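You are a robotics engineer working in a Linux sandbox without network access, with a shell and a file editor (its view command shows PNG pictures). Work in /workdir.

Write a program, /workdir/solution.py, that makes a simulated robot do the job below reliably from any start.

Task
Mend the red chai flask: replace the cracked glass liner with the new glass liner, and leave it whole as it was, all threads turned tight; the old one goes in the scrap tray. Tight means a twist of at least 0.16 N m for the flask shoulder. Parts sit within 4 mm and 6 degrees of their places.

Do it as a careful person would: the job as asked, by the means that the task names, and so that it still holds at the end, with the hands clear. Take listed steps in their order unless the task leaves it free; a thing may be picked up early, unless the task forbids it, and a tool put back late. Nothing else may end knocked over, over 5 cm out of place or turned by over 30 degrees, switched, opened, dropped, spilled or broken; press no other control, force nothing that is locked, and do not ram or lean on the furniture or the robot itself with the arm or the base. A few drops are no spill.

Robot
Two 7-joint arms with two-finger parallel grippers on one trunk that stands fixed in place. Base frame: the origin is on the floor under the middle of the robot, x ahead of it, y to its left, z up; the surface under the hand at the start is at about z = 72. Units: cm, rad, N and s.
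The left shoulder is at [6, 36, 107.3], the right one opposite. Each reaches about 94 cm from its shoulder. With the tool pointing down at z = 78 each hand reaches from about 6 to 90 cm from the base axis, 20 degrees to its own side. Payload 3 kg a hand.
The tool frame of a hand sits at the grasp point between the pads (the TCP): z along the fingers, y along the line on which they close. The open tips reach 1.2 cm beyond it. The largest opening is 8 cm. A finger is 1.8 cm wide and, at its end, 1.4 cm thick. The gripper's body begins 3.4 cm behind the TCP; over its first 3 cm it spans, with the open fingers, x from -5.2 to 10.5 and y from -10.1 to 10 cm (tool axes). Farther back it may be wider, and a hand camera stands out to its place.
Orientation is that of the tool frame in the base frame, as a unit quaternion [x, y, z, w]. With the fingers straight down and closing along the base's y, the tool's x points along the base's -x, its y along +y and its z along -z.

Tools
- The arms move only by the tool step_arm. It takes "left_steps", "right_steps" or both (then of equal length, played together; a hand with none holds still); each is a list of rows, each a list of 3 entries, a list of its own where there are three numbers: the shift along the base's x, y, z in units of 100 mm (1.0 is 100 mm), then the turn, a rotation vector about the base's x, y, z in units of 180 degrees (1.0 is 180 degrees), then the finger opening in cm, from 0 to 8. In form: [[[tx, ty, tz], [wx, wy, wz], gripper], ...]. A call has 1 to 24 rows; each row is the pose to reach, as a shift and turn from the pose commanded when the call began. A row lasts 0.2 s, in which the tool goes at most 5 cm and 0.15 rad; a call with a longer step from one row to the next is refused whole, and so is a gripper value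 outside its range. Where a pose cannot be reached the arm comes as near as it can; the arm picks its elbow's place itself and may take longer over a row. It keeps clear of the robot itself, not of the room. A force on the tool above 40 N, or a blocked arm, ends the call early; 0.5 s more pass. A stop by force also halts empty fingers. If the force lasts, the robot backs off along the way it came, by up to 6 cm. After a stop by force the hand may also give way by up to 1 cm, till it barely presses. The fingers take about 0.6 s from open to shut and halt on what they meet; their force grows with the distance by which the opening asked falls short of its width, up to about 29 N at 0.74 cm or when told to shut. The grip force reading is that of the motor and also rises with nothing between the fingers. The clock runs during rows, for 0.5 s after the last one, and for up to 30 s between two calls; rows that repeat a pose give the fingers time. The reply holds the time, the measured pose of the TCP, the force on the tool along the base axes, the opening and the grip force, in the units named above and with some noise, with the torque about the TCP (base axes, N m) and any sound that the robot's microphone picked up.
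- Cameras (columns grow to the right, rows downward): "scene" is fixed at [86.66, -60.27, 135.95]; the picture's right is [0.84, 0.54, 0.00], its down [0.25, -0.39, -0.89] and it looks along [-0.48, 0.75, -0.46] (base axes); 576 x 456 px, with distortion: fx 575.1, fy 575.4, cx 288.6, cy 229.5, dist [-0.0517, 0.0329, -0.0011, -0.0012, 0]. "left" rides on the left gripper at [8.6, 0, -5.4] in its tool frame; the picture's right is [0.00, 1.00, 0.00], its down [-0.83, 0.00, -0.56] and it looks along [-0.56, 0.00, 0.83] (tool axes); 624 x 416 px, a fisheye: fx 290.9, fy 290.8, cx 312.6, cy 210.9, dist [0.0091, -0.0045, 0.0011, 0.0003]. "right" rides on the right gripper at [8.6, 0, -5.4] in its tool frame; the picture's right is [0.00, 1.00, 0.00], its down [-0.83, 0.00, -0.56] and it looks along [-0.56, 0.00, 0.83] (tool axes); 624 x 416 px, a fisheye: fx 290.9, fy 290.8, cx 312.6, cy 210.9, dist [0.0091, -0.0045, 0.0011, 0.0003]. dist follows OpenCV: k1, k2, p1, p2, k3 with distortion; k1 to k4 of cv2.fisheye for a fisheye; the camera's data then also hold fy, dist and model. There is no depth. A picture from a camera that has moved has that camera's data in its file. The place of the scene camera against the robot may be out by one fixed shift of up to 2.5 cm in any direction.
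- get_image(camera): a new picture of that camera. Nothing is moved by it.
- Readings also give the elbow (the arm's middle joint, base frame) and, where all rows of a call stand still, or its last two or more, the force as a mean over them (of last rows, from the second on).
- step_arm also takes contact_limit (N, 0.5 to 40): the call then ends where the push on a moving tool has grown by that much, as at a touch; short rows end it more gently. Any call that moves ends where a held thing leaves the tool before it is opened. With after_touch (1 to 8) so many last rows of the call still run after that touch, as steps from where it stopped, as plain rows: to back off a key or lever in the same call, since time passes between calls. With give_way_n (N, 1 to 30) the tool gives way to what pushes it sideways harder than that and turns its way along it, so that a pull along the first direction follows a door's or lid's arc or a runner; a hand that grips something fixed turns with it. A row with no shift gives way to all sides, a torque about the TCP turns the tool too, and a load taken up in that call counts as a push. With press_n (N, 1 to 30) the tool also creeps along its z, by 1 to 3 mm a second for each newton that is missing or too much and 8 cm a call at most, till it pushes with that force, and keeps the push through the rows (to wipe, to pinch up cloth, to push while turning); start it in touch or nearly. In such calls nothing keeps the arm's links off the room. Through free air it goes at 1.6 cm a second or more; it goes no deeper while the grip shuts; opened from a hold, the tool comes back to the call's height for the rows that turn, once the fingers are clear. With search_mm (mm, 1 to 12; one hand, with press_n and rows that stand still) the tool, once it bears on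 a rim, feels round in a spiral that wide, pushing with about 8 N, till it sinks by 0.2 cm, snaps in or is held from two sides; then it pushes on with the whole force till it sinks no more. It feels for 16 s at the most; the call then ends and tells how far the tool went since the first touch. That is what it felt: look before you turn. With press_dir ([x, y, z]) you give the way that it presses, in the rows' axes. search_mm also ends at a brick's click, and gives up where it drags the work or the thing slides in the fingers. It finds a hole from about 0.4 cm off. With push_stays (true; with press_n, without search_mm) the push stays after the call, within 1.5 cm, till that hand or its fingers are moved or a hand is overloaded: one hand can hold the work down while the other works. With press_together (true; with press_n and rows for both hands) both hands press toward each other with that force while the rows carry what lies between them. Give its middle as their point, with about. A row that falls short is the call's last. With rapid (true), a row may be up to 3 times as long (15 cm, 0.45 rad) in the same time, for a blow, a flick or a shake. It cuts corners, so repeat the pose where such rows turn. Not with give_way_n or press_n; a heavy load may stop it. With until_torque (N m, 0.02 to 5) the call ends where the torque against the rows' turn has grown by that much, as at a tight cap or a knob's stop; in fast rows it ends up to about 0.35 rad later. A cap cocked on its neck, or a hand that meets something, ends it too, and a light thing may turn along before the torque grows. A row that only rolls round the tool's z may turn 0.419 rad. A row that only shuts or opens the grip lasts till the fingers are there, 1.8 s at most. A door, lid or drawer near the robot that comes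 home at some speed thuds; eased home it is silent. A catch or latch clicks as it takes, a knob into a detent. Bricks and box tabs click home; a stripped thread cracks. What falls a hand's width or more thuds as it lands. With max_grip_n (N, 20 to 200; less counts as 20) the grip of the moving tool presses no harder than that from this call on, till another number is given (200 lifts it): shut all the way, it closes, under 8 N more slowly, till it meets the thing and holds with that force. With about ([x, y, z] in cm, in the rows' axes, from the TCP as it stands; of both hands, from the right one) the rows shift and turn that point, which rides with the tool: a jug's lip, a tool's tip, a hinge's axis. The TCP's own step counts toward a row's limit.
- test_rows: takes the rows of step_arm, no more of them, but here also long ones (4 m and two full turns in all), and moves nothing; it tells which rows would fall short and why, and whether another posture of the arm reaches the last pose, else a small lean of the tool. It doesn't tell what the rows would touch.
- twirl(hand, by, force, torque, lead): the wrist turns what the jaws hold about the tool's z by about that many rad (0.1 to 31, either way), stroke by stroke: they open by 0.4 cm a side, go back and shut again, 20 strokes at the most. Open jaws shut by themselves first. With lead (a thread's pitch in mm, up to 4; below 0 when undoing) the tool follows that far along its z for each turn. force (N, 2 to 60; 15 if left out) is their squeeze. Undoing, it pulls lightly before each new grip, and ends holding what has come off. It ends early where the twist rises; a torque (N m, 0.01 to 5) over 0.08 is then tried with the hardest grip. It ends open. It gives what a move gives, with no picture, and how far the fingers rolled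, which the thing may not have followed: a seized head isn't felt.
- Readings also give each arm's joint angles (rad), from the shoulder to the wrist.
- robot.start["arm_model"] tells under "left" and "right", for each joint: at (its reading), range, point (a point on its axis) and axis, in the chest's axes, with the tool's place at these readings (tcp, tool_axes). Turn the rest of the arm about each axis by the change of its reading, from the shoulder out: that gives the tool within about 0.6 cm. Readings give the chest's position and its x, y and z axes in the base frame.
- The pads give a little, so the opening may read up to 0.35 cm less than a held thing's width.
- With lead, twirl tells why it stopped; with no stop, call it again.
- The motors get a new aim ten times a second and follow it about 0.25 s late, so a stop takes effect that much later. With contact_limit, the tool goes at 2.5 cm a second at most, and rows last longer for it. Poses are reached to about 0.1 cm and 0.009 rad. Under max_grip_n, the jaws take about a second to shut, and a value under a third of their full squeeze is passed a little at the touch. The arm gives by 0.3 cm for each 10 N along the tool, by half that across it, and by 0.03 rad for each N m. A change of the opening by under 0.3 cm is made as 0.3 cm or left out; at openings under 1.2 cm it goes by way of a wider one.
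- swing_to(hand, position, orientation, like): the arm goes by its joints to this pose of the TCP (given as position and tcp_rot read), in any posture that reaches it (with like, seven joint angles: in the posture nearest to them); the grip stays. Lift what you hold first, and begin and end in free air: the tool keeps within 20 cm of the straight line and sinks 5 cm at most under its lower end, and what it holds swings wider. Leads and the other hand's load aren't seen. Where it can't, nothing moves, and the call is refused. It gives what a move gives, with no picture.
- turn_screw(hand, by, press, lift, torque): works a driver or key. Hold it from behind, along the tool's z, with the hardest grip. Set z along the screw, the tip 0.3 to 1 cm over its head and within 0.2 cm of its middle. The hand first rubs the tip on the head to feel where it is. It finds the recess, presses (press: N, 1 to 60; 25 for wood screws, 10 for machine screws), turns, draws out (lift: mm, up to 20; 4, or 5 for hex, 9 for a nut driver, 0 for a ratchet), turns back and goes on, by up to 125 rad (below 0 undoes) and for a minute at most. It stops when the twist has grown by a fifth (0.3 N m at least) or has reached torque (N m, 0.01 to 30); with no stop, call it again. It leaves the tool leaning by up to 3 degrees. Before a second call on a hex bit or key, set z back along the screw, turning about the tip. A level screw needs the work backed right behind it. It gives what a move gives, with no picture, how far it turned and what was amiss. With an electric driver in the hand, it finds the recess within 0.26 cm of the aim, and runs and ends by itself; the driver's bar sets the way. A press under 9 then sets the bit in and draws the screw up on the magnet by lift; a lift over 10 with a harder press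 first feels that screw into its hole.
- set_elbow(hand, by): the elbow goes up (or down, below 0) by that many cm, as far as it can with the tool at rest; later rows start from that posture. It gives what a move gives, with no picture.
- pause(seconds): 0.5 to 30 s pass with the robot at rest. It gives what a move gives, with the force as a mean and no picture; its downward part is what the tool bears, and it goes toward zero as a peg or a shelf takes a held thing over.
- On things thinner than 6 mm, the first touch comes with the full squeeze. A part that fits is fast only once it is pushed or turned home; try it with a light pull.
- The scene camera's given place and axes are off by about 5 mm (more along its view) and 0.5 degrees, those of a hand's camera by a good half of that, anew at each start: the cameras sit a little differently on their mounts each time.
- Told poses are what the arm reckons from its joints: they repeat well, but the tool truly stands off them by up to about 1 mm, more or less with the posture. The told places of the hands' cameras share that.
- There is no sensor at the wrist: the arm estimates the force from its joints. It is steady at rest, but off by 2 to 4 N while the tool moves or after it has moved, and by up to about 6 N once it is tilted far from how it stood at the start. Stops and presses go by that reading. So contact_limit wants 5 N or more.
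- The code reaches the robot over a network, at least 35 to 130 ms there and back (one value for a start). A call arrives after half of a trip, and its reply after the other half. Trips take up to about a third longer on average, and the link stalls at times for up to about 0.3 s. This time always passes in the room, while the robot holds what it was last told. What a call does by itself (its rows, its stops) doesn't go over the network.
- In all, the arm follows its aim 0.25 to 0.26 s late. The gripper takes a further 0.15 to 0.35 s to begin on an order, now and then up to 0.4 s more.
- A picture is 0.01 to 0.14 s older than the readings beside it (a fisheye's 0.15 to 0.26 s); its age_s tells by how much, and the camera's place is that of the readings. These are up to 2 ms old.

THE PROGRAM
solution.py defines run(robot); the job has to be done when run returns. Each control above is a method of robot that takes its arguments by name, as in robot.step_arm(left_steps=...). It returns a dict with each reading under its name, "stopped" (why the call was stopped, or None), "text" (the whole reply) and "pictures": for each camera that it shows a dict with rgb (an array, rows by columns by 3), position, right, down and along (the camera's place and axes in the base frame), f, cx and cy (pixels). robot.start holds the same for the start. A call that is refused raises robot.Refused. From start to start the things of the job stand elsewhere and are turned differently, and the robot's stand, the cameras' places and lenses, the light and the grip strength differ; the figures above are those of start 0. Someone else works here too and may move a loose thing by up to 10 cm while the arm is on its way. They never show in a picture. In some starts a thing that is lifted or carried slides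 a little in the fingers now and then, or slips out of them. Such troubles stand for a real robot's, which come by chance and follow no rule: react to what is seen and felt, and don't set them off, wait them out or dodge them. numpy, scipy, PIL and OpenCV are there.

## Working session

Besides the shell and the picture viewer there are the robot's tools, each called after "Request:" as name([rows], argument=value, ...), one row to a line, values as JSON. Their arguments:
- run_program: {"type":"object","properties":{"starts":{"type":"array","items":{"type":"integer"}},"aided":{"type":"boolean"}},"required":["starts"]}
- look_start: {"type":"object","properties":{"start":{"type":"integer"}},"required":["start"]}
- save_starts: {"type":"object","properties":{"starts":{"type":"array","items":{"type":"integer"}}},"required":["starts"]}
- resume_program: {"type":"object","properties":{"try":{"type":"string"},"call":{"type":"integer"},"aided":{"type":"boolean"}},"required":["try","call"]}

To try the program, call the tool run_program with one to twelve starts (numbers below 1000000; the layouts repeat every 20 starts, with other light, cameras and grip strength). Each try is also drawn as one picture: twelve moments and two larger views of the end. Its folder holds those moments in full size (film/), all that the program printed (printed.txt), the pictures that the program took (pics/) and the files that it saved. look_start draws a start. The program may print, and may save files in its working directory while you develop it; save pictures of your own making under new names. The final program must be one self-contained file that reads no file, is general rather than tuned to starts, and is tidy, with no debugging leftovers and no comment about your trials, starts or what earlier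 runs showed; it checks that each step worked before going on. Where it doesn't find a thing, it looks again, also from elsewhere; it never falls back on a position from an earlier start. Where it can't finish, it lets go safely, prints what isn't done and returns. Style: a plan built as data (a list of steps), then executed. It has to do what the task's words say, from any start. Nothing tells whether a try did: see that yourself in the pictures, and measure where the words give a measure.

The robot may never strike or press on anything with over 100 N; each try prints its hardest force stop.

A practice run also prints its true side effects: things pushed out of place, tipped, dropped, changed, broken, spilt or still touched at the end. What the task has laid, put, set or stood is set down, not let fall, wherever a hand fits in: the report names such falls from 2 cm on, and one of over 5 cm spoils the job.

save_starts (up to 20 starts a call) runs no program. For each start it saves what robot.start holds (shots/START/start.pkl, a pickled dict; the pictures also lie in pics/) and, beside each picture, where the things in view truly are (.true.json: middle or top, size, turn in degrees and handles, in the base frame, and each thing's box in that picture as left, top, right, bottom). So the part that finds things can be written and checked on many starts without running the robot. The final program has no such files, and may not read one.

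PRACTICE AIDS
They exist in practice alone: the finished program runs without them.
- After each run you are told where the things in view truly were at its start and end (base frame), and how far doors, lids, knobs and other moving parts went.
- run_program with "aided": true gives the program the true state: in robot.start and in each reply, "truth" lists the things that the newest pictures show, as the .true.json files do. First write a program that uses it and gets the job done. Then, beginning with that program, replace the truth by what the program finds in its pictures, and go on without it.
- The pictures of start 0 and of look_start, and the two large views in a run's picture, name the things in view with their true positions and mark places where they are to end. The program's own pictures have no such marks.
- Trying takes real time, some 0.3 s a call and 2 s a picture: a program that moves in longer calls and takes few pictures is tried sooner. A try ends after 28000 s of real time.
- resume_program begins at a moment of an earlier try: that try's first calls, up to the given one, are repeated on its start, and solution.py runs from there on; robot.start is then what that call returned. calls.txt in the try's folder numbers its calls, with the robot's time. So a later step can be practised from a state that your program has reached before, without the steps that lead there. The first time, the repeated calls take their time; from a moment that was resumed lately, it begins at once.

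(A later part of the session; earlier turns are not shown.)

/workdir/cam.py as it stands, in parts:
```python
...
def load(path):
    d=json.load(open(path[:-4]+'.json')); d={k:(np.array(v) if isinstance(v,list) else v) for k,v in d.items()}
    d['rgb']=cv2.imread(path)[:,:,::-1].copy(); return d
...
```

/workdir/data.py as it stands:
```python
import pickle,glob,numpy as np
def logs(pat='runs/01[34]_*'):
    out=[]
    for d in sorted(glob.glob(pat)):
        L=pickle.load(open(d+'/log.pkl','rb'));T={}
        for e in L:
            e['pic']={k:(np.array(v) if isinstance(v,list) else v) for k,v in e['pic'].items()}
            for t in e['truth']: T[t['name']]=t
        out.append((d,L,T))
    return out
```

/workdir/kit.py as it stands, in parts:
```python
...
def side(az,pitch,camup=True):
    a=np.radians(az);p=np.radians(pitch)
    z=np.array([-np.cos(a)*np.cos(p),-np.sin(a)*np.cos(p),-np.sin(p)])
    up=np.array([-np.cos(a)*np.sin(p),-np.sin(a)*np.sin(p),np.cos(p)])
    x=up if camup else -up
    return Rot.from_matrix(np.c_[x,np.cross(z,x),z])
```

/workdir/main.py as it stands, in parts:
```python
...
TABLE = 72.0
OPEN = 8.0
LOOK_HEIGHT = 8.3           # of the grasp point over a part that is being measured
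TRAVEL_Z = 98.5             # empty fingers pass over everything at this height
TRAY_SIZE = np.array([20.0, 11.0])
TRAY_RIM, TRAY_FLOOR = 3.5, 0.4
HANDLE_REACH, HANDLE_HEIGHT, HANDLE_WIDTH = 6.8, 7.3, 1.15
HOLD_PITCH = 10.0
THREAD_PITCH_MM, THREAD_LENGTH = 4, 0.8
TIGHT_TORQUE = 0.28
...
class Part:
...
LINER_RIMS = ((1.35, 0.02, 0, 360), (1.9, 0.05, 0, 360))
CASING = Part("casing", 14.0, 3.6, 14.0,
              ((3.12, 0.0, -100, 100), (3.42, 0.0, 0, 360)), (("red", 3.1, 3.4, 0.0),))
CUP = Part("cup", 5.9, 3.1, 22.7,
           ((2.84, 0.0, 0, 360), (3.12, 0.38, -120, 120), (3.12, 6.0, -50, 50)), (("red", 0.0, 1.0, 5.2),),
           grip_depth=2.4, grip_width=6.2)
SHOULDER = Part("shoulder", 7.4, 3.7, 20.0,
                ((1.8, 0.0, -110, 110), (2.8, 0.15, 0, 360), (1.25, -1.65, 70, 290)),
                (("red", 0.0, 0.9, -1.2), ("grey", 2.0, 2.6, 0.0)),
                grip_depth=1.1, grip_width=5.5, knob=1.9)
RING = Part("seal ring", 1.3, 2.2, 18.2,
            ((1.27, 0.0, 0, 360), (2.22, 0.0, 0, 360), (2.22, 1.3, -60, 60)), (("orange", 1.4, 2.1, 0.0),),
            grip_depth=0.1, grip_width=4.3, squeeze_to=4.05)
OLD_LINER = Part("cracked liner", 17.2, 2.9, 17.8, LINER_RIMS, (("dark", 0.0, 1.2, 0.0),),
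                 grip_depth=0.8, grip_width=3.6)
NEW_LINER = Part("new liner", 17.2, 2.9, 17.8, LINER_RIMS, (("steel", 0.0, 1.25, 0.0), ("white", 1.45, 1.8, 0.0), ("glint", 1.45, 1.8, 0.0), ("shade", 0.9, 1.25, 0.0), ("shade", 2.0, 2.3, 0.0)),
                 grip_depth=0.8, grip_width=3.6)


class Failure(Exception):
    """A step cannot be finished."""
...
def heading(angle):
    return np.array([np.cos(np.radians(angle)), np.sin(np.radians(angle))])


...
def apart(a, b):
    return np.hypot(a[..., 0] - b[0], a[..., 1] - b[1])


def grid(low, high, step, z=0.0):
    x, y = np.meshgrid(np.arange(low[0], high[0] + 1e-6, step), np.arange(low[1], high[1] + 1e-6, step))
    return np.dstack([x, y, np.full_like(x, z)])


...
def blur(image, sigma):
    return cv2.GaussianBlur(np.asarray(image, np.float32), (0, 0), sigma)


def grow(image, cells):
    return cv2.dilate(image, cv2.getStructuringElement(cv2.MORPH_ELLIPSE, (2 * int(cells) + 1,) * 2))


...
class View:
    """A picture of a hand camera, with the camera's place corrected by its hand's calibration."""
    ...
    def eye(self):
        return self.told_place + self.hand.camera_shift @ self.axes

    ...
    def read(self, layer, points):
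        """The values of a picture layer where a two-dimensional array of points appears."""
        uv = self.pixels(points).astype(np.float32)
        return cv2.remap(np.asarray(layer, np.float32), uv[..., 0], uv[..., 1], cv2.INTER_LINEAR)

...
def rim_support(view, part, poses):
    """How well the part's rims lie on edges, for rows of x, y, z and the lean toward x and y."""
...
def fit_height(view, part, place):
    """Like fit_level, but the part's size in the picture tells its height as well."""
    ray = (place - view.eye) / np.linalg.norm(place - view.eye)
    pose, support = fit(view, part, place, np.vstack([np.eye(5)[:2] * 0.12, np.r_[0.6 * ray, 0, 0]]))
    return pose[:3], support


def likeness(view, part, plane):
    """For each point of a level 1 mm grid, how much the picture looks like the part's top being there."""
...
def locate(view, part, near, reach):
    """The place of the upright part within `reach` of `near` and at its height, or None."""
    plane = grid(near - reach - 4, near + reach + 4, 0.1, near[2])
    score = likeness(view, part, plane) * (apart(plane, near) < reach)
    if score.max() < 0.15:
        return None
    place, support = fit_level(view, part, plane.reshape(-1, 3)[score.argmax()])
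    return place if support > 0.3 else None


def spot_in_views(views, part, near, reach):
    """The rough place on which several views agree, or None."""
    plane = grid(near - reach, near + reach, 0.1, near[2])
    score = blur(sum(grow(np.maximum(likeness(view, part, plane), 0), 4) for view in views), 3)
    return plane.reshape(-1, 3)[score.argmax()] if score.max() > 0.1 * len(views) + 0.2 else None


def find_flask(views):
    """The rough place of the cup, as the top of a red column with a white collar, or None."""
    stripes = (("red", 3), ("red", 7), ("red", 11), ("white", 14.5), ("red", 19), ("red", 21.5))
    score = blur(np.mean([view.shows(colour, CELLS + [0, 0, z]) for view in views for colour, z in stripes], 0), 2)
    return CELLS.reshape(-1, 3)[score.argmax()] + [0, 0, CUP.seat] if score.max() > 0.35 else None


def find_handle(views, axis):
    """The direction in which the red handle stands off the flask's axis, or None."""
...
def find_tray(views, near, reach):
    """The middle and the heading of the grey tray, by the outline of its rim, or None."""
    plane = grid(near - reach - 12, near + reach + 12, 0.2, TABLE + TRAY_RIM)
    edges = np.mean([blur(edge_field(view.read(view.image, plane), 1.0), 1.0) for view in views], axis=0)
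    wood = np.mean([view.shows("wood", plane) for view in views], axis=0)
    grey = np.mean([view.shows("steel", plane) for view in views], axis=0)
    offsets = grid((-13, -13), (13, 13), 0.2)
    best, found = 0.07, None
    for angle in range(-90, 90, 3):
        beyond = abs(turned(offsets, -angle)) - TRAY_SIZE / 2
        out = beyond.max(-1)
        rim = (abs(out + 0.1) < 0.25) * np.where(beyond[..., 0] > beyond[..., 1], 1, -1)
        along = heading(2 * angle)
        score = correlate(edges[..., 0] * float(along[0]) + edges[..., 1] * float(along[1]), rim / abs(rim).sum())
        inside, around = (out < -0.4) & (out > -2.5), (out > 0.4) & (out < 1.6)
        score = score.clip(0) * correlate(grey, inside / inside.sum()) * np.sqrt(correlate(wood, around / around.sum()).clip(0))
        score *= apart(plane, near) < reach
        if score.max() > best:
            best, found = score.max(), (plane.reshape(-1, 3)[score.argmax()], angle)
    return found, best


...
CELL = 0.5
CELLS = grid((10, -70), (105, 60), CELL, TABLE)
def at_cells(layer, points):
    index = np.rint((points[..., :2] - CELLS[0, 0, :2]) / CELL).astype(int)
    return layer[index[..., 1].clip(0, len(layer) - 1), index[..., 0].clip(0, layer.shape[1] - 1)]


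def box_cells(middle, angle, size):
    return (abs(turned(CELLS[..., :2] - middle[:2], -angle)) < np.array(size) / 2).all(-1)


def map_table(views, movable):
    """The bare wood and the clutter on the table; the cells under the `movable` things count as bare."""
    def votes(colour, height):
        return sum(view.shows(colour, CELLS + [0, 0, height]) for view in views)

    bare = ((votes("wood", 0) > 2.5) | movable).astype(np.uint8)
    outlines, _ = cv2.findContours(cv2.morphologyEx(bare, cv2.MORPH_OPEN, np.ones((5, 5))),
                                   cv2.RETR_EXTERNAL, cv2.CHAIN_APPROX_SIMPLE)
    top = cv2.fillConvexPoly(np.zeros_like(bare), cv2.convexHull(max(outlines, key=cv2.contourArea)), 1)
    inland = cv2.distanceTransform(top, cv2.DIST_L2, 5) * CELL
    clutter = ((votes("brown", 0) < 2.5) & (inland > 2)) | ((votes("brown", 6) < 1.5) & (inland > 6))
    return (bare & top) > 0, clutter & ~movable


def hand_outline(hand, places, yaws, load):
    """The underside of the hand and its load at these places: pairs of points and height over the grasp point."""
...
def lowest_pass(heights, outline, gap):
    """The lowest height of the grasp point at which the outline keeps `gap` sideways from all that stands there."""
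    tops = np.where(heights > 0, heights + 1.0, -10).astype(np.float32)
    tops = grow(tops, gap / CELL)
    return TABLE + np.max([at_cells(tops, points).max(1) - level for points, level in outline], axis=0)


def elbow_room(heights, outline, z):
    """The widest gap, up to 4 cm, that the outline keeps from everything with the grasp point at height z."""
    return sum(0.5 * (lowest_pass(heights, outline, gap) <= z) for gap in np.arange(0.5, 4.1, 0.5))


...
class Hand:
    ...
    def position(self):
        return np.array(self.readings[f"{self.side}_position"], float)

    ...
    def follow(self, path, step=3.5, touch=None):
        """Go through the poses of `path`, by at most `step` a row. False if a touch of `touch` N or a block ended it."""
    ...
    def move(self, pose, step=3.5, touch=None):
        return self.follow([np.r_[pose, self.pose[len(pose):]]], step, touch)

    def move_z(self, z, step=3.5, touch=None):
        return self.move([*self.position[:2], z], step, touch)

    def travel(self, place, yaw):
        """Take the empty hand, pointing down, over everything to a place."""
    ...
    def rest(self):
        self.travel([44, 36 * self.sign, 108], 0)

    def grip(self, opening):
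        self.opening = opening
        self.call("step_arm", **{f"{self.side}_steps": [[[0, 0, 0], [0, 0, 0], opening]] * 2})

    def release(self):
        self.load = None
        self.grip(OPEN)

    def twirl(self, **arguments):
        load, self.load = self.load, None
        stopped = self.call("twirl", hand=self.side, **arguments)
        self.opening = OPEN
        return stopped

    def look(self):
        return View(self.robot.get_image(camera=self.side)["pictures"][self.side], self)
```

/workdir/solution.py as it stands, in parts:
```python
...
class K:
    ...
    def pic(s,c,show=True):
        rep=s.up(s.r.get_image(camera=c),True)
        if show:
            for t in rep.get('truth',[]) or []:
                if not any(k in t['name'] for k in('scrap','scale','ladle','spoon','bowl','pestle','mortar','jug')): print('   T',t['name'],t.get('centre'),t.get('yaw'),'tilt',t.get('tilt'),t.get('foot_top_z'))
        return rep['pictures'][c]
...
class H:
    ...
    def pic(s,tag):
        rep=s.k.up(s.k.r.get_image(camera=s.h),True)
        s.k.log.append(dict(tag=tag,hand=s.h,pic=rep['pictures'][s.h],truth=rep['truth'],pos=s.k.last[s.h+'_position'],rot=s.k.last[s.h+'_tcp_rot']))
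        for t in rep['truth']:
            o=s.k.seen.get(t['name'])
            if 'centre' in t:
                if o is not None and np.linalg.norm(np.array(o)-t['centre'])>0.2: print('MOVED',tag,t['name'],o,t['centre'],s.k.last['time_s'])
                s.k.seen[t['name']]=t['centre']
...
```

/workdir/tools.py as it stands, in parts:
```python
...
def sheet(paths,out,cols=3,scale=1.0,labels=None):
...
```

```bash
cd /workdir && cp main.py tmp/main_v0.py && python3 - <<'EOF'
s=open('main.py').read()
s=s.replace('''NEW_LINER = Part("new liner", 17.2, 2.9, 17.8, LINER_RIMS, (("steel", 0.0, 1.25, 0.0), ("white", 1.45, 1.8, 0.0), ("glint", 1.45, 1.8, 0.0), ("shade", 0.9, 1.25, 0.0), ("shade", 2.0, 2.3, 0.0)),
                 grip_depth=0.8, grip_width=3.6)''','''NEW_LINER = Part("new liner", 17.2, 2.9, 17.8, LINER_RIMS,
                 (("steel", 0.0, 1.25, 0.0), ("white", 1.45, 1.8, 0.0), ("glint", 1.45, 1.8, 0.0),
                  ("shade", 0.9, 1.25, 0.0), ("shade", 2.0, 2.3, 0.0)),
                 grip_depth=0.8, grip_width=3.6)''')
s=s.replace('grip_depth=0.1, grip_width=4.3, squeeze_to=4.05','grip_depth=0.0, grip_width=4.25, squeeze_to=4.05')
s=s.replace('    return found, best\n','    return found\n')
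s=s.replace('if score.max() < 0.15:','if score.max() < 0.08:').replace('return place if support > 0.3 else None','return place if support > 0.33 else None')
i=s.index('    def twirl(self')
s=s[:i]+'''    def twirl(self, **arguments):
        self.opening = OPEN
        return self.call("twirl", hand=self.side, **arguments)

    def look(self):
        return View(self.robot.get_image(camera=self.side)["pictures"][self.side], self)


# ---------------------------------------------------------------- the job

class Job:
    def __init__(self, robot):
        readings = dict(robot.start)
        self.left, self.right = Hand(robot, readings, "left"), Hand(robot, readings, "right")
        self.stack = [CASING, OLD_LINER, RING, SHOULDER, CUP]       # what is in the flask, from the bottom up
        self.loose = {}                                             # the places of the other parts
        self.axis = self.handle = self.tray = self.bare = self.clutter = None
        self.held = False

    # What stands where.

    def place_of(self, part):
        return self.loose[part] if part in self.loose else np.r_[self.axis, TABLE + part.seat]

    def handle_cells(self, start, end, width):
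        return box_cells(self.axis + (start + end) / 2 * heading(self.handle), self.handle, (end - start, width))

    def heights(self, without=None):
        """The height of what stands on each cell of the table."""
        layers = [12.0 * self.clutter, TRAY_RIM * box_cells(*self.tray, TRAY_SIZE), 12.0 * self.handle_cells(0, 8, 2),
                  19.0 * self.held * self.handle_cells(10, 41, 21)]
        for part in [*self.stack, *self.loose]:
            if part is not without:
                place = self.place_of(part)
                layers.append((place[2] + part.knob - TABLE) * (apart(CELLS, place) < part.radius + 0.3))
        return np.max(layers, axis=0)

    def yaw_at(self, hand, part, place):
        """The turn of the hand that leaves it the most room at this place."""
        if self.held and apart(place, self.axis) < 2:
            return self.handle + 90
        places = np.tile(place[:2], (len(hand.yaws), 1))
        room = elbow_room(self.heights(without=part), hand_outline(hand, places, hand.yaws, None)[::2],
                          place[2] - part.grip_depth)
        heights = self.heights(without=part) * (apart(CELLS, place) > 4.2)
        room = elbow_room(heights, hand_outline(hand, places, hand.yaws, None), place[2] - part.grip_depth)
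        return hand.yaws[np.argmax(np.minimum(room, 3) - abs(hand.yaws) / 200)]

    def parking(self, hand, part):
        """A free place on the table for the part, near the hand and out of the way of the handle."""
        heights = self.heights(without=part)
        free = self.bare & (heights == 0) & ~self.handle_cells(-6, 43, 25)
        space = cv2.distanceTransform(free.astype(np.uint8), cv2.DIST_L2, 5) * CELL - part.radius
        reach = apart(CELLS, hand.shoulder)
        spots = CELLS[::3, ::3][((space > 1) & (reach < 76) & (reach > 30) & (apart(CELLS, self.axis) < 60))[::3, ::3]]
        if not len(spots):
            raise Failure(f"there is no room on the table for the {part.name}")
        places, yaws = np.repeat(spots, len(hand.yaws), axis=0), np.tile(hand.yaws, len(spots))
        room = elbow_room(heights, hand_outline(hand, places[:, :2], yaws, None), TABLE + part.height - part.grip_depth)
        merit = (np.minimum(room, 3) + np.minimum(at_cells(space, places), 4) / 2
                 - apart(places, hand.position) / 30 - abs(yaws) / 200)
        if room[merit.argmax()] < 1:
            raise Failure(f"there is no room for the hand to set the {part.name} down")
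        return places[merit.argmax()] + [0, 0, part.height]

    # Finding things.

    def survey(self):
        """Look at the table from both sides, and calibrate both hand cameras on the cup."""
        views = []
        for shift in ((0, 0, 0), (6, 5, 4), (-2, -5, -2)):
            for hand in (self.left, self.right):
                for place, yaw in (((36, 22, 110), 0), ((52, 25, 110), -90)):
                    hand.travel(np.add(place, shift) * [1, hand.sign, 1], yaw * hand.sign)
                    views.append(hand.look())
                hand.rest()
            cup = find_flask(views[-4:])
            if cup is None:
                continue
            self.axis = cup[:2]
            for hand in (self.right, self.left):
                close = self.calibrate(hand)
                views += close
                hand.rest()
            self.handle = find_handle(close, self.axis)
            self.tray = find_tray(views, cup, 35)
            liner = spot_in_views(views[-10:-6], NEW_LINER, np.r_[self.axis, TABLE + NEW_LINER.height], 45)
            if self.handle is not None and self.tray and liner is not None:
                self.loose[NEW_LINER] = liner
                movable = (box_cells(*self.tray, TRAY_SIZE + 4) | self.handle_cells(0, 10, 7)
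                           | (apart(CELLS, self.axis) < 6) | (apart(CELLS, liner) < 5))
                self.bare, self.clutter = map_table(views, movable)
                return
        raise Failure("the flask, the new liner and the tray are not all in sight")

    def calibrate(self, hand):
        """Find the shift of the hand's camera that makes the cup stand in one place from three sides."""
        for _ in range(4):
            hand.camera_shift = np.zeros(3)
            views, rows, seen = [], [], []
            for yaw in hand.sign * np.array([45, -45, -135]):
                place = self.place_of(CUP)
                hand.travel(place + [0, 0, LOOK_HEIGHT], yaw)
                view = hand.look()
                place = locate(view, CUP, place, 12)
                if place is not None:
                    self.axis = place[:2]
                    views.append(view)
                    rows.append(np.column_stack([np.eye(3)[:, :2], -view.axes.T]))
                    seen.append(fit_height(view, CUP, place)[0] - [0, 0, place[2]])
            if len(views) == 3:
                answer = np.linalg.lstsq(np.vstack(rows), np.hstack(seen), rcond=None)[0]
                if abs(np.vstack(rows) @ answer - np.hstack(seen)).max() < 0.3:
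                    self.axis, hand.camera_shift = answer[:2], answer[2:]
                    return views
        raise Failure(f"the {hand.side} camera does not see the cup steadily")

    def sight(self, hand, part):
        """Measure the part from right above it, following it if it has been moved; leaves the hand there."""
        place, misses = self.place_of(part), 0
        for _ in range(10):
            yaw = self.yaw_at(hand, part, place)
            over = place + [0, 0, LOOK_HEIGHT]
            if misses:
                over = np.r_[place[:2] + 3 * heading(120 * misses), max(over[2], TRAVEL_Z) + misses]
            hand.travel(over, yaw - hand.sign * 50 * (misses % 3))
            seen = locate(hand.look(), part, place, 3 if self.held and part in self.stack else 13)
            if seen is None:
                misses += 1
                if misses > 5:
                    break
                continue
            if part in self.loose:
                self.loose[part] = seen
            else:
                self.axis = seen[:2]
            if not misses and apart(seen, place) < 1:
                return seen
            place, misses = seen, 0
        raise Failure(f"the {part.name} is not in sight")

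    # Handling parts.

    def grasp(self, hand, part):
        for _ in range(4):
            hand.release()
            place = self.sight(hand, part)
            z = place[2] - part.grip_depth
            hand.move(place + [0, 0, part.knob + 3], step=2)
            seen = locate(hand.look(), part, place, 1.5)
            if seen is not None and apart(seen, place) < 0.5:
                hand.move([*seen[:2], z + 0.5], step=0.5, touch=9)
                hand.move([*seen[:2], z], step=0.15, touch=7)
                seen = locate(hand.look(), part, seen, 1.5)
                if abs(hand.position[2] - z) < 0.35:
                    hand.grip(part.squeeze_to)
                    if abs(hand.width - part.grip_width) < 0.35:
                        return
                    hand.release()
            hand.move_z(place[2] + LOOK_HEIGHT, step=2)
        raise Failure(f"the {part.name} cannot be gripped")

    def take(self, hand, part):
        hand.load = part
        if self.loose.pop(part, None) is None:
            self.stack.remove(part)

    def carry(self, hand, place, yaw):
        """Take the load to above a place, as low as the things on the way allow."""
        start, share = hand.pose, np.linspace(0, 1, 50)
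        way, yaws = start[:2] + share[:, None] * (place[:2] - start[:2]), start[3] + share * (yaw - start[3])
        z = lowest_pass(self.heights(), hand_outline(hand, way, yaws, hand.load), 1.5).max()
        z = max(z, TABLE + 1.5 + hand.load.height - hand.load.grip_depth, start[2])
        if not (hand.move_z(z, step=1.0) and hand.move([*place[:2], z, yaw], step=2.0)):
            raise Failure(f"the {hand.load.name} meets something on its way")

    def lower(self, hand, place):
        """Lower the load until it rests; True if that is at the height of the place."""
        hand.look()
        z = place[2] - hand.load.grip_depth
        hand.move([*place[:2], z + 1.0], step=0.5, touch=10)
        for _ in range(3):
            hand.move([*place[:2], z - 0.4], step=0.1, touch=7)
            if hand.position[2] < z + 0.3:
                return True
        return False

    def put(self, hand, place):
        part = hand.load
        self.carry(hand, place, self.yaw_at(hand, part, place))
        if not self.lower(hand, place):
            raise Failure(f"the {part.name} does not go down to its place")
        hand.release()
        if apart(place, self.axis) < 2:
            self.stack.append(part)
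        else:
            self.loose[part] = place
        return self.sight(hand, part)

    def recover(self):
        """Find a part again that has slipped out of the fingers."""
        hand = self.left if self.left.load else self.right
        part, near = hand.load, hand.position[:2]
        hand.release()
        hand.move_z(max(hand.position[2], TRAVEL_Z))
        hand.look()
        if apart(near, self.axis) < 3:
            self.stack.append(part)
        else:
            self.loose[part] = np.r_[near, TABLE + part.height]
        self.sight(hand, part)

    # The steps.

    def clear_handle(self):
        """Stand the new liner aside if the right hand needs its place."""
        hand = self.right
        place = self.sight(hand, NEW_LINER)
        if at_cells(self.handle_cells(5, 44, 29) | self.handle_cells(0, 6, 20), place):
            self.grasp(hand, NEW_LINER)
            spot = self.parking(hand, NEW_LINER)
            self.take(hand, NEW_LINER)
            self.put(hand, spot)

    def hold_flask(self):
        """The right hand takes the handle from the side while the left camera watches from above."""
        hand, top = self.right, self.stack[-1]

        def pose(reach, z, pitch=HOLD_PITCH):
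            return [*(self.axis + reach * heading(self.handle)), z, self.handle, pitch]

        for _ in range(3):
            self.left.rest()
            self.sight(hand, top)
            axis = self.axis
            hand.move_z(103)
            hand.opening = 4.0
            hand.follow([pose(13, 102, 60), pose(13, 99)])
            hand.move(pose(11.5, TABLE + HANDLE_HEIGHT), step=1.0, touch=12)
            self.sight(self.left, top)
            if apart(self.axis, axis) < 0.7 and hand.move(pose(HANDLE_REACH, TABLE + HANDLE_HEIGHT), step=0.5, touch=10):
                hand.grip(0)
                if abs(hand.width - HANDLE_WIDTH) < 0.3:
                    self.held = True
                    self.sight(self.left, top)
                    return
            self.let_go()
        raise Failure("the handle cannot be gripped")

    def let_go(self):
        hand = self.right
        self.left.rest()
        hand.grip(4.0)
        self.held = False
        yaw = hand.pose[3]
        back = hand.position[:2] + 5 * heading(yaw)
        hand.move(back, step=1.5)
        hand.follow([[*back, 99, yaw, HOLD_PITCH], [*back, 102, yaw, 60], [*back, 103, 0, 90]])

    def take_off_cup(self):
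        hand = self.left
        self.grasp(hand, CUP)
        self.take(hand, CUP)
        hand.move_z(hand.position[2] + 2, step=0.25)
        self.put(hand, self.parking(hand, CUP))

    def take_off_shoulder(self):
        hand = self.left
        for _ in range(3):
            self.grasp(hand, SHOULDER)
            hand.twirl(by=-16, force=25, lead=-THREAD_PITCH_MM)
            hand.grip(0)
            if hand.move_z(hand.position[2] + 1.2, step=0.15, touch=10):
                self.take(hand, SHOULDER)
                self.put(hand, self.parking(hand, SHOULDER))
                return
        raise Failure("the shoulder does not come off")

    def take_off_ring(self):
        hand = self.left
        self.grasp(hand, RING)
        self.take(hand, RING)
        self.put(hand, self.loose[CUP] + [0, 0, RING.height])

    def scrap_old_liner(self):
        hand = self.left
        hand.travel([*self.tray[0][:2], TRAVEL_Z], 0)
        self.tray = find_tray([hand.look()], self.tray[0], 12) or self.tray
        self.grasp(hand, OLD_LINER)
        self.take(hand, OLD_LINER)
        self.put(hand, np.r_[self.tray[0][:2], TABLE + TRAY_FLOOR + OLD_LINER.height])

    def insert_new_liner(self):
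        hand = self.right
        self.sight(hand, CASING)
        self.grasp(hand, NEW_LINER)
        self.take(hand, NEW_LINER)
        self.carry(hand, self.axis + [0, -11], 0)
        hand.move_z(103.5, step=1.0)
        seen = locate(hand.look(), CASING, self.place_of(CASING), 12)
        self.put(hand, self.place_of(NEW_LINER))

    def put_on_ring(self):
        hand = self.left
        self.grasp(hand, RING)
        self.take(hand, RING)
        self.put(hand, self.place_of(RING))

    def screw_on_shoulder(self):
        hand = self.left
        self.grasp(hand, SHOULDER)
        self.take(hand, SHOULDER)
        place = self.place_of(SHOULDER) + [0, 0, THREAD_LENGTH]
        self.carry(hand, place, self.handle + 90)
        if not self.lower(hand, place):
            raise Failure("the shoulder does not go down onto its thread")
        hand.load = None
        self.stack.append(SHOULDER)
        for by in (20, 8):
            stopped = hand.twirl(by=by, force=20, lead=THREAD_PITCH_MM, torque=TIGHT_TORQUE)
        if "torque" not in stopped:
            raise Failure("the shoulder does not get tight")
        hand.release()
        self.sight(hand, SHOULDER)

    def push_on_cup(self):
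        hand = self.left
        self.grasp(hand, CUP)
        self.take(hand, CUP)
        place = self.place_of(CUP)
        self.carry(hand, place, self.handle + 90)
        hand.look()
        hand.move([*place[:2], place[2] - CUP.grip_depth + 1.5], step=0.5, touch=10)
        hand.move([*place[:2], place[2] - CUP.grip_depth - 1.2], step=0.12, touch=30)
        hand.look()
        hand.release()
        self.stack.append(CUP)
        self.sight(hand, CUP)

    def finish(self):
        self.right.rest()

    def give_up(self):
        pass


PLAN = [
    ("find the flask, the new liner and the scrap tray", Job.survey),
    ("clear the way to the handle", Job.clear_handle),
    ("hold the flask by its handle", Job.hold_flask),
    ("take the cup off", Job.take_off_cup),
    ("unscrew the shoulder", Job.take_off_shoulder),
    ("take the seal ring off", Job.take_off_ring),
    ("put the cracked liner in the scrap tray", Job.scrap_old_liner),
    ("let go of the handle", Job.let_go),
    ("put the new liner in", Job.insert_new_liner),
    ("hold the flask again", Job.hold_flask),
    ("put the seal ring back", Job.put_on_ring),
    ("screw the shoulder on tight", Job.screw_on_shoulder),
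    ("push the cup on", Job.push_on_cup),
    ("let go of the flask", Job.let_go),
    ("take the hands away", Job.finish),
]


def run(robot):
    job = Job(robot)
    for index, (_, step) in enumerate(PLAN):
        try:
            for _ in range(5):
                try:
                    step(job)
                    break
                except Dropped as slip:
                    print(slip)
                    job.recover()
            else:
                raise Failure("the part keeps slipping")
        except (Failure, robot.Refused) as trouble:
            job.give_up()
            print(f"Stopped, as {trouble}. Not done: " + "; ".join(name for name, _ in PLAN[index:]) + ".")
            return
    print("The flask is mended.")
'''
open('main.py','w').write(s)
EOF
cat > dbg.py <<'EOF'


# ================= debug wrapper (not part of the final program)
import pickle as _pk, sys as _sys, traceback as _tb
_NAMES = {"casing": "flask casing", "cup": "red flask cup", "shoulder": "flask shoulder", "seal ring": "seal ring",
          "cracked liner": "cracked glass liner", "new liner": "new glass liner"}
_L = dict(lines=[], pics=[], n=0, t=0, truth={})
def _log(*a):
    _L['lines'].append(f"{_L['n']:3d} {_L['t']:6.1f} " + ' '.join(str(x) for x in a))
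def _f(v, k=2):
    return 'None' if v is None else '[' + ' '.join(f'{x:.{k}f}' for x in np.ravel(v)) + ']'
def _true_top(part, truth):
    for t in truth or []:
        if t['name'] == _NAMES[part.name]:
            c = np.array(t['centre'], float); c[2] = t['foot_top_z'][1]
            if part.name == 'casing': c[:2] -= 2.0 * heading(t['yaw'])
            return c
def _stack():
    f = _sys._getframe(2); out = []
    while f:
        if isinstance(f.f_locals.get('self'), Job) and not f.f_code.co_name.startswith('<'): out.append(f.f_code.co_name)
        f = f.f_back
    return '/'.join(out[::-1])
class _Spy:
    def __init__(s, r): s.r = r; s.start = r.start; s.Refused = r.Refused; s.last = dict(r.start)
    def __getattr__(s, name):
        def call(**kw):
            rep = getattr(s.r, name)(**kw); _L['n'] += 1; s.last.update(rep); _L['t'] = s.last['time_s']
            if name == 'get_image':
                h = kw['camera']; pic = rep['pictures'][h]; truth = rep.get('truth') or []
                _L['pics'].append(dict(n=_L['n'], hand=h, tag=_stack(), truth=truth, pic={k: v for k, v in pic.items() if k != 'rgb'},
                                       pos=s.last.get(h + '_position'), rot=s.last.get(h + '_tcp_rot'), width=s.last.get(h + '_gripper_width')))
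                _L['now'] = truth
                for t in truth:
                    o = _L['truth'].get(t['name'])
                    if o and 'centre' in t and (np.linalg.norm(np.array(o['centre']) - t['centre']) > 0.25 or abs(o.get('tilt', 0) - t.get('tilt', 0)) > 1):
                        _log('      T', t['name'], o['centre'], '->', t['centre'], 'yaw', t.get('yaw'), 'tilt', t.get('tilt'))
                        _L['truth'][t['name']] = t
                    if not o: _L['truth'][t['name']] = t
            else:
                h = kw.get('hand') or ('left' if 'left_steps' in kw else 'right')
                extra = {k: v for k, v in kw.items() if not k.endswith('_steps') and k != 'hand'}
                said = [l for l in rep['text'].split('\n') if not l.startswith(('left', 'right', 'chest', 'time', 'stopped', 'stops so far'))]
                _log(_stack(), h[0], '' if name == 'step_arm' else name, _f(rep[h + '_position']), 'w', rep[h + '_gripper_width'], rep[h + '_grip_force'],
                     'F', _f(rep[h + '_ft_force'], 0), extra or '', ('STOP ' + rep['stopped'][:90]) if rep['stopped'] else '', said or '')
            return rep
        return call
_locate = locate
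def locate(view, part, near, reach):
    p = _locate(view, part, near, reach); t = _true_top(part, _L.get('now'))
    plane = grid(near - reach - 4, near + reach + 4, 0.1, near[2])
    e = _L['pics'][-1]; e['part'] = part.name; e['near'] = near; e['reach'] = reach; e['found'] = p
    _log('   locate', part.name, _f(p), 'err', _f(None if p is None or t is None else p - t),
         'sup %.2f' % (0 if p is None else rim_support(view, part, np.r_[p, 0, 0][None])[0]))
    return p
_look = Hand.look
def _look2(self):
    v = _look(self); _L['pics'][-1].update(shift=self.camera_shift.copy(), load=self.load and self.load.name); return v
Hand.look = _look2
_run = run
def run(robot):
    try:
        _run(_Spy(robot))
    except Exception:
        _tb.print_exc(file=_sys.stdout)
    finally:
        open('log.txt', 'w').write('\n'.join(_L['lines']) + '\n')
        _pk.dump(_L['pics'], open('pics.pkl', 'wb'))
EOF
cat > mk.sh <<'EOF'
#!/bin/bash
cat main.py dbg.py "$@" > solution.py && python3 -c "import ast;ast.parse(open('solution.py').read())"
EOF
python3 - <<'EOF'
s=open('/workdir/main.py').read()
s=s.replace('''        room = elbow_room(self.heights(without=part), hand_outline(hand, places, hand.yaws, None)[::2],
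                          place[2] - part.grip_depth)
''','')
open('/workdir/main.py','w').write(s)
EOF
cat > t9.py <<'EOF'
from data import *;from main import *;from tools import *
import types,time,pickle
D=logs();ims=[]
S=pickle.load(open('shots/0/start.pkl','rb'))
for d,L,T in D:
    J=Job(types.SimpleNamespace(start=S));H={'left':J.left,'right':J.right}
    V=[View(e['pic'],H[e['hand']]) for e in L]
    c=np.array(T['red flask cup']['centre']);c[2]=94.7;l=np.array(T['new glass liner']['centre']);l[2]=89.2
    for h,ids in(('left',(4,5)),('right',(7,8))):
        A=[];b=[]
        for i in ids:
            p=locate(V[i],CUP,c,12);p,q=fit_height(V[i],CUP,p)
            A.append(np.c_[np.eye(3)[:,:2],-V[i].axes.T]);b.append(p[:3]-[0,0,94.7])
        x=np.linalg.lstsq(np.vstack(A),np.hstack(b),rcond=None)[0];H[h].camera_shift=x[2:]
    J.axis=c[:2];J.handle=-90;J.tray=find_tray(V[:9],c,35)
    p=spot_in_views(V[:4],NEW_LINER,np.r_[c[:2],89.2],45);s=d[-2:]+f' liner {None if p is None else np.round(p-l,1)[:2]}'
    J.loose[NEW_LINER]=l
    movable=(box_cells(*J.tray,TRAY_SIZE+4)|J.handle_cells(0,10,7)|(apart(CELLS,J.axis)<6)|(apart(CELLS,l)<5))
    J.bare,J.clutter=map_table(V[:9],movable)
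    J.left.readings['left_position']=c;J.left.readings['right_position']=l
    t=time.time()
    for h,part in((J.right,NEW_LINER),(J.left,CUP),(J.left,SHOULDER)):
        try:
            p=J.parking(h,part);y=J.yaw_at(h,part,p);s+=f' | {part.name} {np.round(p-c,1)[:2]} {y}'
            if part in J.stack: J.stack.remove(part)
            J.loose[part]=p
        except Failure as e: s+=str(e)
        J.held=True
    print(s,round(time.time()-t,1))
    ims.append(np.dstack([J.heights()*12,J.bare*120,J.clutter*255]).clip(0,255).astype(np.uint8)[::-1].copy())
sheet(ims,'tmp/a.png',7,1.3)
EOF
python3 t9.py
```

```text
20 liner None | new liner [-10.5 -50.5] -0.0 | cup [-12.  14.] 0.0there is no room on the table for the shoulder 0.3
21 liner None | new liner [  4.  -50.5] -0.0 | cup [11.5 18.5] 0.0 | shoulder [31.  18.5] 0.0 0.3
22 liner [-0.1  0. ] | new liner [-10.5 -50. ] -0.0 | cup [16.5 20.5] 0.0there is no room for the hand to set the shoulder down 0.2
23 liner None | new liner [  1.5 -49.5] -0.0 | cup [12.  19.5] 0.0 | shoulder [ 0. 21.] 0.0 0.3
24 liner None | new liner [  1.  -50.5] -0.0 | cup [-11.   15.5] 0.0 | shoulder [29.5 20. ] -180.0 0.4
25 liner None | new liner [ -9.  -50.5] -0.0 | cup [10.5 18.5] 0.0 | shoulder [33. 17.] 0.0 0.4
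26 liner None | new liner [ -1.5 -50.5] -0.0 | cup [12.  18.5] 15.0 | shoulder [33.  18.5] 0.0 0.4
27 liner None | new liner [  0.  -50.5] -0.0 | cup [-12.  14.] 0.0there is no room on the table for the shoulder 0.3
28 liner None | new liner [ -7.  -49.5] -0.0 | cup [12.5 19.5] 0.0there is no room for the hand to set the shoulder down 0.3
29 liner None | new liner [ -1.5 -50.5] -0.0 | cup [12.  18.5] 0.0there is no room for the hand to set the shoulder down 0.3
30 liner None | new liner [ -7.5 -50.5] -0.0 | cup [13.5 18.5] 0.0 | shoulder [33. 17.] 0.0 0.4
31 liner None | new liner [ -3.5 -50.5] -0.0 | cup [14.5 20. ] 0.0 | shoulder [31. 20.] 0.0 0.3
32 liner None | new liner [-11.5 -49.5] -0.0 | cup [15.5 19.5] 0.0there is no room for the hand to set the shoulder down 0.3
```

View /workdir/tmp/a.png

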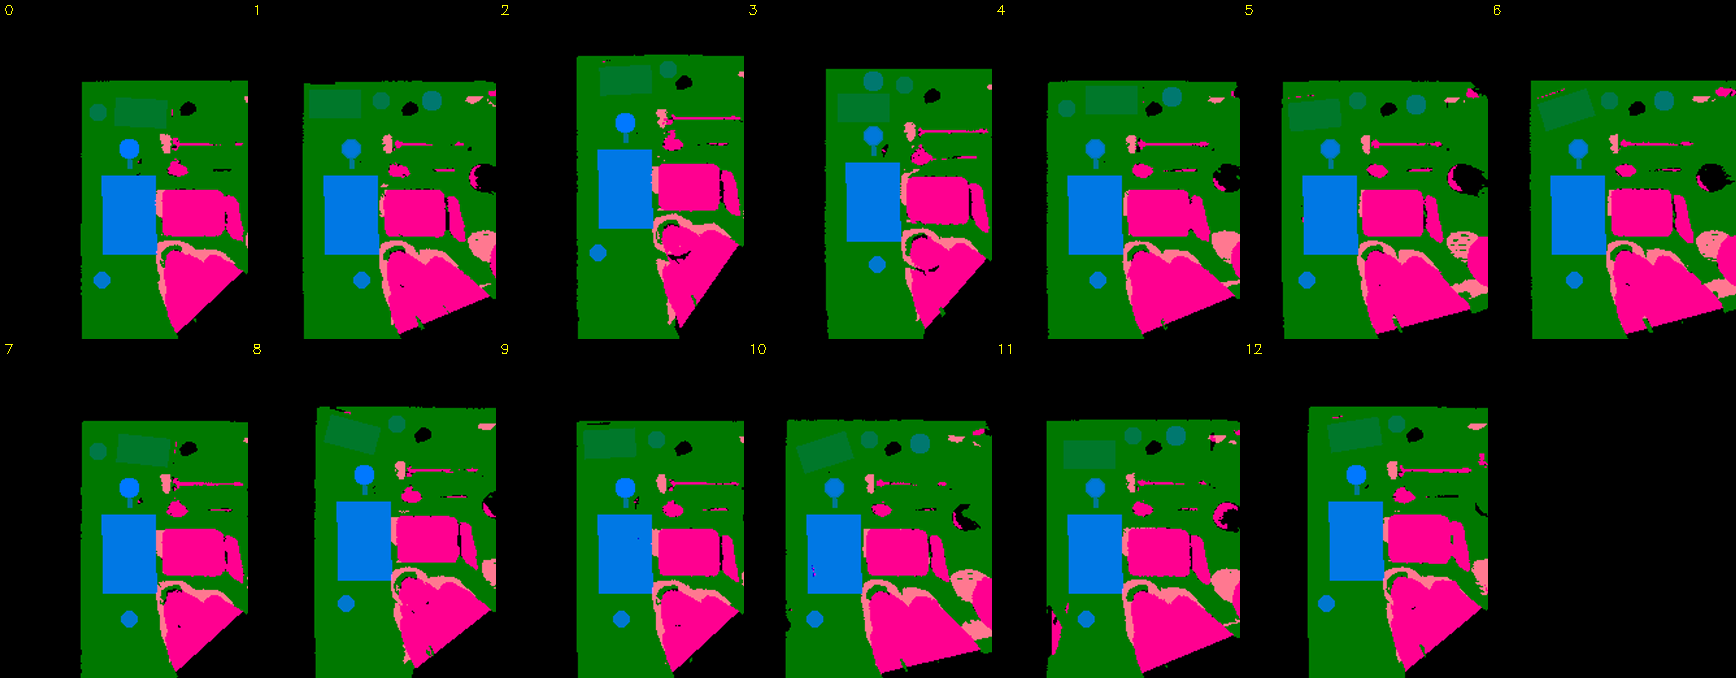

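```bash
cd /workdir && ls -la main.py dbg.py mk.sh t9.py && grep -n "def " main.py | wc -l
```

```text
-rw-r--r-- 1 agent agent  3866 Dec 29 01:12 dbg.py
-rw-r--r-- 1 agent agent 36922 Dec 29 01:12 main.py
-rwxr-xr-x 1 agent agent   115 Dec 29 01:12 mk.sh
-rw-r--r-- 1 agent agent  1677 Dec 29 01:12 t9.py
80
```

```bash
cd /workdir && python3 - <<'EOF'
s=open('main.py').read()
s=s.replace('''"""The bare wood and the clutter on the table; the cells under the `movable` things count as bare."""''','''"""The table top and the clutter on it; the cells under the `movable` things count as bare."""''')
s=s.replace("    return (bare & top) > 0, clutter & ~movable","    return inland > 0, clutter & ~movable")
s=s.replace("self.bare","self.table")
s=s.replace('''    def heights(self, without=None):''','''    def corridor(self):
        """The cells that the right hand needs to hold the handle."""
        return self.handle_cells(0, 10, 9) | self.handle_cells(9.5, 41, 21)

    def heights(self, without=None):''')
s=s.replace('''        heights = self.heights(without=part)
        free = self.table & (heights == 0) & ~self.handle_cells(-6, 43, 25)
''','''        heights = np.maximum(self.heights(without=part), 18.0 * (apart(CELLS, self.tray[0]) < OLD_LINER.radius))
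        free = self.table & (heights == 0) & ~self.corridor()
''')
s=s.replace('''        if at_cells(self.handle_cells(5, 44, 29) | self.handle_cells(0, 6, 20), place):''','''        if (self.corridor() & (apart(CELLS, place) < NEW_LINER.radius + 1.5)).any():''')
open('main.py','w').write(s)
t=open('t9.py').read().replace('J.bare','J.table')
t=t.replace("s=d[-2:]+f' liner","pl=grid(c-45,c+45,0.1,89.2);sc=blur(sum(grow(np.maximum(likeness(v,NEW_LINER,pl),0),4) for v in V[:4]),3);nr=apart(pl,l)<2;s=d[-2:]+f' {sc[nr].max():.2f} {sc[~nr].max():.2f} liner")
t=t.replace("s+=f' | {part.name} {np.round(p-c,1)[:2]} {y}'","hh=np.maximum(J.heights(part),18.0*(apart(CELLS,J.tray[0])<2.9));rm=elbow_room(hh,hand_outline(h,np.tile(p[:2],(len(h.yaws),1)),h.yaws,None),p[2]-part.grip_depth);s+=f' | {part.name} {np.round(p-c,1)[:2]} {y} {h.yaws[rm.argmax()]} {rm.max()}'")
open('t9.py','w').write(t)
EOF
python3 t9.py
```

```text
20 0.33 0.06 liner None | new liner [-12.   5.] -15.0 -15.0 3.0 | cup [-10.5  21.5] 0.0 -60.0 3.0 | shoulder [21.  21.5] -120.0 -135.0 2.0 0.4
21 0.59 0.06 liner None | new liner [-12.5  -2.5] -0.0 15.0 3.0 | cup [14.5 18.5] 0.0 -180.0 3.0 | shoulder [26.5 18.5] 0.0 -180.0 4.0 0.6
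22 0.96 0.05 liner [-0.1  0. ] | new liner [-12.  -2.] -0.0 -0.0 2.5 | cup [21. 19.] 0.0 -180.0 3.0 | shoulder [15. 13.] -90.0 -105.0 1.5 0.4
23 0.43 0.07 liner None | new liner [  1.5 -48. ] -0.0 180.0 4.0 | cup [18. 18.] -15.0 -135.0 4.0 | shoulder [-13.5  21. ] 0.0 -75.0 4.0 0.4
24 0.47 0.06 liner None | new liner [  1.  -47.5] -0.0 180.0 4.0 | cup [-11.    9.5] -15.0 -30.0 3.0 | shoulder [-11.  20.] -45.0 -105.0 4.0 0.7
25 0.57 0.06 liner None | new liner [-12.   -2.5] -0.0 15.0 2.5 | cup [12.  18.5] 0.0 -180.0 3.0 | shoulder [24.  18.5] 0.0 -180.0 4.0 0.6
26 0.47 0.06 liner None | new liner [ -1.5 -47.5] -0.0 180.0 4.0 | cup [18.  18.5] -15.0 -135.0 4.0 | shoulder [30. 17.] 0.0 -15.0 3.5 0.7
27 0.48 0.08 liner None | new liner [  0.  -47.5] -0.0 180.0 4.0 | cup [-12.   5.] -15.0 -15.0 3.0 | shoulder [-10.5  18.5] 0.0 -45.0 4.0 0.5
28 0.53 0.06 liner None | new liner [-13.  -3.] -0.0 15.0 3.5 | cup [15.5 19.5] 0.0 -180.0 3.0 | shoulder [26.  16.5] -15.0 -180.0 4.0 0.5
29 0.56 0.08 liner None | new liner [-12.   5.] -15.0 -15.0 3.0 | cup [15.  18.5] 0.0 -135.0 3.5 | shoulder [ 9.  12.5] -90.0 -90.0 1.5 0.5
30 0.51 0.06 liner None | new liner [ -7.5 -47.5] -0.0 180.0 4.0 | cup [15.  18.5] 0.0 -180.0 3.0 | shoulder [27.  18.5] 0.0 -180.0 4.0 0.7
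31 0.35 0.06 liner None | new liner [ -3.5 -47.5] -0.0 180.0 4.0 | cup [17.5 18.5] -15.0 -135.0 4.0 | shoulder [29.5 17. ] 0.0 -15.0 4.0 0.5
32 0.36 0.08 liner None | new liner [-13.   -4.5] -0.0 15.0 4.0 | cup [20. 18.] -15.0 -150.0 3.0there is no room for the hand to set the shoulder down 0.5
```

```bash
cd /workdir && python3 - <<'EOF'
s=open('main.py').read()
s=s.replace("if score.max() > 0.1 * len(views) + 0.2 else None","if score.max() > 0.04 * len(views) else None")
s=s.replace('''    def parking(self, hand, part):
        """A free place on the table for the part, near the hand and out of the way of the handle."""''','''    def parking(self, hand, part, aside=0):
        """A free place on the table for the part, at least `aside` from the flask toward the hand's own side."""''')
s=s.replace('''        spots = CELLS[::3, ::3][((space > 1) & (reach < 76) & (reach > 30) & (apart(CELLS, self.axis) < 60))[::3, ::3]]
''','''        fits = (space > 1) & (reach > 30) & (reach < 76) & (hand.sign * (CELLS[..., 1] - self.axis[1]) > aside)
        spots = CELLS[::3, ::3][fits[::3, ::3]]
''')
s=s.replace("spot = self.parking(hand, NEW_LINER)","spot = self.parking(hand, NEW_LINER, aside=15)")
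open('main.py','w').write(s)
t=open('t9.py').read().replace('J.parking(h,part)','J.parking(h,part,15*(part is NEW_LINER))')
open('t9.py','w').write(t)
EOF
python3 t9.py; ./mk.sh
```

```text
20 0.33 0.06 liner [-0.  0.] | new liner [-10.5 -47.5] -0.0 180.0 4.0 | cup [-12.   5.] -15.0 -15.0 3.0 | shoulder [-12.   18.5] 0.0 -105.0 4.0 0.7
21 0.59 0.06 liner [ 0.1 -0.1] | new liner [  4.  -47.5] -0.0 180.0 4.0 | cup [14.5 18.5] 0.0 -180.0 3.0 | shoulder [26.5 18.5] 0.0 -180.0 4.0 0.7
22 0.96 0.05 liner [-0.1  0. ] | new liner [-12. -47.] -0.0 180.0 4.0 | cup [21. 19.] 0.0 -180.0 3.0 | shoulder [-12.    2.5] 0.0 0.0 2.5 0.8
23 0.43 0.07 liner [0.3 0. ] | new liner [  1.5 -48. ] -0.0 180.0 4.0 | cup [18. 18.] -15.0 -135.0 4.0 | shoulder [-13.5  21. ] 0.0 -75.0 4.0 0.7
24 0.47 0.06 liner [-0.  -0.1] | new liner [  1.  -47.5] -0.0 180.0 4.0 | cup [-11.    9.5] -15.0 -30.0 3.0 | shoulder [-11.  20.] -45.0 -105.0 4.0 0.7
25 0.57 0.06 liner [-0.2  0. ] | new liner [ -9.  -47.5] -0.0 180.0 4.0 | cup [12.  18.5] 0.0 -180.0 3.0 | shoulder [24.  18.5] 0.0 -180.0 4.0 0.7
26 0.47 0.06 liner [0.1 0.1] | new liner [ -1.5 -47.5] -0.0 180.0 4.0 | cup [18.  18.5] -15.0 -135.0 4.0 | shoulder [30. 17.] 0.0 -15.0 3.5 0.7
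27 0.48 0.08 liner [-0.1 -0.1] | new liner [  0.  -47.5] -0.0 180.0 4.0 | cup [-12.   5.] -15.0 -15.0 3.0 | shoulder [-10.5  18.5] 0.0 -45.0 4.0 0.5
28 0.53 0.06 liner [-0.2 -0.1] | new liner [ -7. -48.] -0.0 180.0 4.0 | cup [15.5 19.5] 0.0 -180.0 3.0 | shoulder [26.  16.5] -15.0 -180.0 4.0 0.7
29 0.56 0.08 liner [-0.  -0.2] | new liner [ -1.5 -47.5] -0.0 180.0 4.0 | cup [15.  18.5] 0.0 -135.0 3.5 | shoulder [-12.   2.] 0.0 0.0 2.0 0.6
30 0.51 0.06 liner [-0.  -0.1] | new liner [ -7.5 -47.5] -0.0 180.0 4.0 | cup [15.  18.5] 0.0 -180.0 3.0 | shoulder [27.  18.5] 0.0 -180.0 4.0 0.6
31 0.35 0.06 liner [-0.1  0. ] | new liner [ -3.5 -47.5] -0.0 180.0 4.0 | cup [17.5 18.5] -15.0 -135.0 4.0 | shoulder [29.5 17. ] 0.0 -15.0 4.0 0.5
32 0.36 0.08 liner [-0.1  0. ] | new liner [-11.5 -48. ] -0.0 180.0 4.0 | cup [20. 18.] -15.0 -150.0 3.0 | shoulder [-13.   3.] 0.0 -30.0 3.0 0.6
```

Request:
run_program(starts=[33], aided=true)

```text
start 33: the program ran to its end; ended at 442 s after 212 calls; force stops 1, the hardest at 40 N; side effects: cf casing is still touched; picture: runs/015_start33/film.png
truly, at the start (base frame, cm): new glass liner middle [39.1, -7.3, 80.6], turned 124.0 degrees; flask shoulder middle [49.5, 3.0, 88.3], turned -90.0 degrees; red flask cup middle [49.5, 3.0, 91.8], turned -90.0 degrees; scrap top [44.3, 18.0, 72.4], turned -86.0 degrees; kitchen scale tare button middle [63.9, -26.0, 73.9], slid to -0.0 (shut 0.0, open 0.2); kitchen scale middle [72.5, -20.5, 72.9], turned -90.0 degrees; serving spoon middle [76.0, -5.0, 73.1], turned 180.0 degrees; groundnut bowl middle [67.5, -40.0, 75.4], turned 180.0 degrees; flask casing middle [49.5, 1.0, 79.0], turned -90.0 degrees
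truly, at the end (base frame, cm): new glass liner middle [49.4, 3.0, 81.2], turned 108.0 degrees; seal ring middle [65.5, 22.1, 78.6], turned -74.0 degrees; flask stopper middle [77.5, 21.5, 79.6], turned -89.0 degrees; flask shoulder middle [77.5, 21.5, 75.7], turned -90.0 degrees; red flask cup middle [65.4, 21.5, 74.9], turned -89.0 degrees; cracked glass liner middle [44.0, 17.9, 81.0], turned -89.0 degrees; scrap top [44.3, 18.0, 72.4], turned -86.0 degrees; flask casing middle [49.5, 1.0, 79.0], turned -90.0 degrees; ladle middle [76.0, 5.0, 76.4], turned 180.0 degrees; serving spoon middle [76.0, -5.0, 73.1], turned 180.0 degrees; scrap tray middle [44.3, 18.0, 73.7], turned -86.0 degrees; kitchen scale tare button middle [63.9, -26.0, 73.9], slid to -0.0 (shut 0.0, open 0.2); kitchen scale middle [72.5, -20.5, 72.9], turned -90.0 degrees; groundnut bowl middle [67.5, -40.0, 75.4], turned 180.0 degrees; pestle middle [87.5, -22.0, 73.9], turned -85.0 degrees
truly, parts that move: kitchen scale tare button slides from 0 (shut) to 2 (open) mm: -0 at the start, -0 to -0 on the way, -0 at the end
Stopped, as the seal ring is not in sight. Not done: put the seal ring back; screw the shoulder on tight; push the cup on; let go of the flask; take the hands away.
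```

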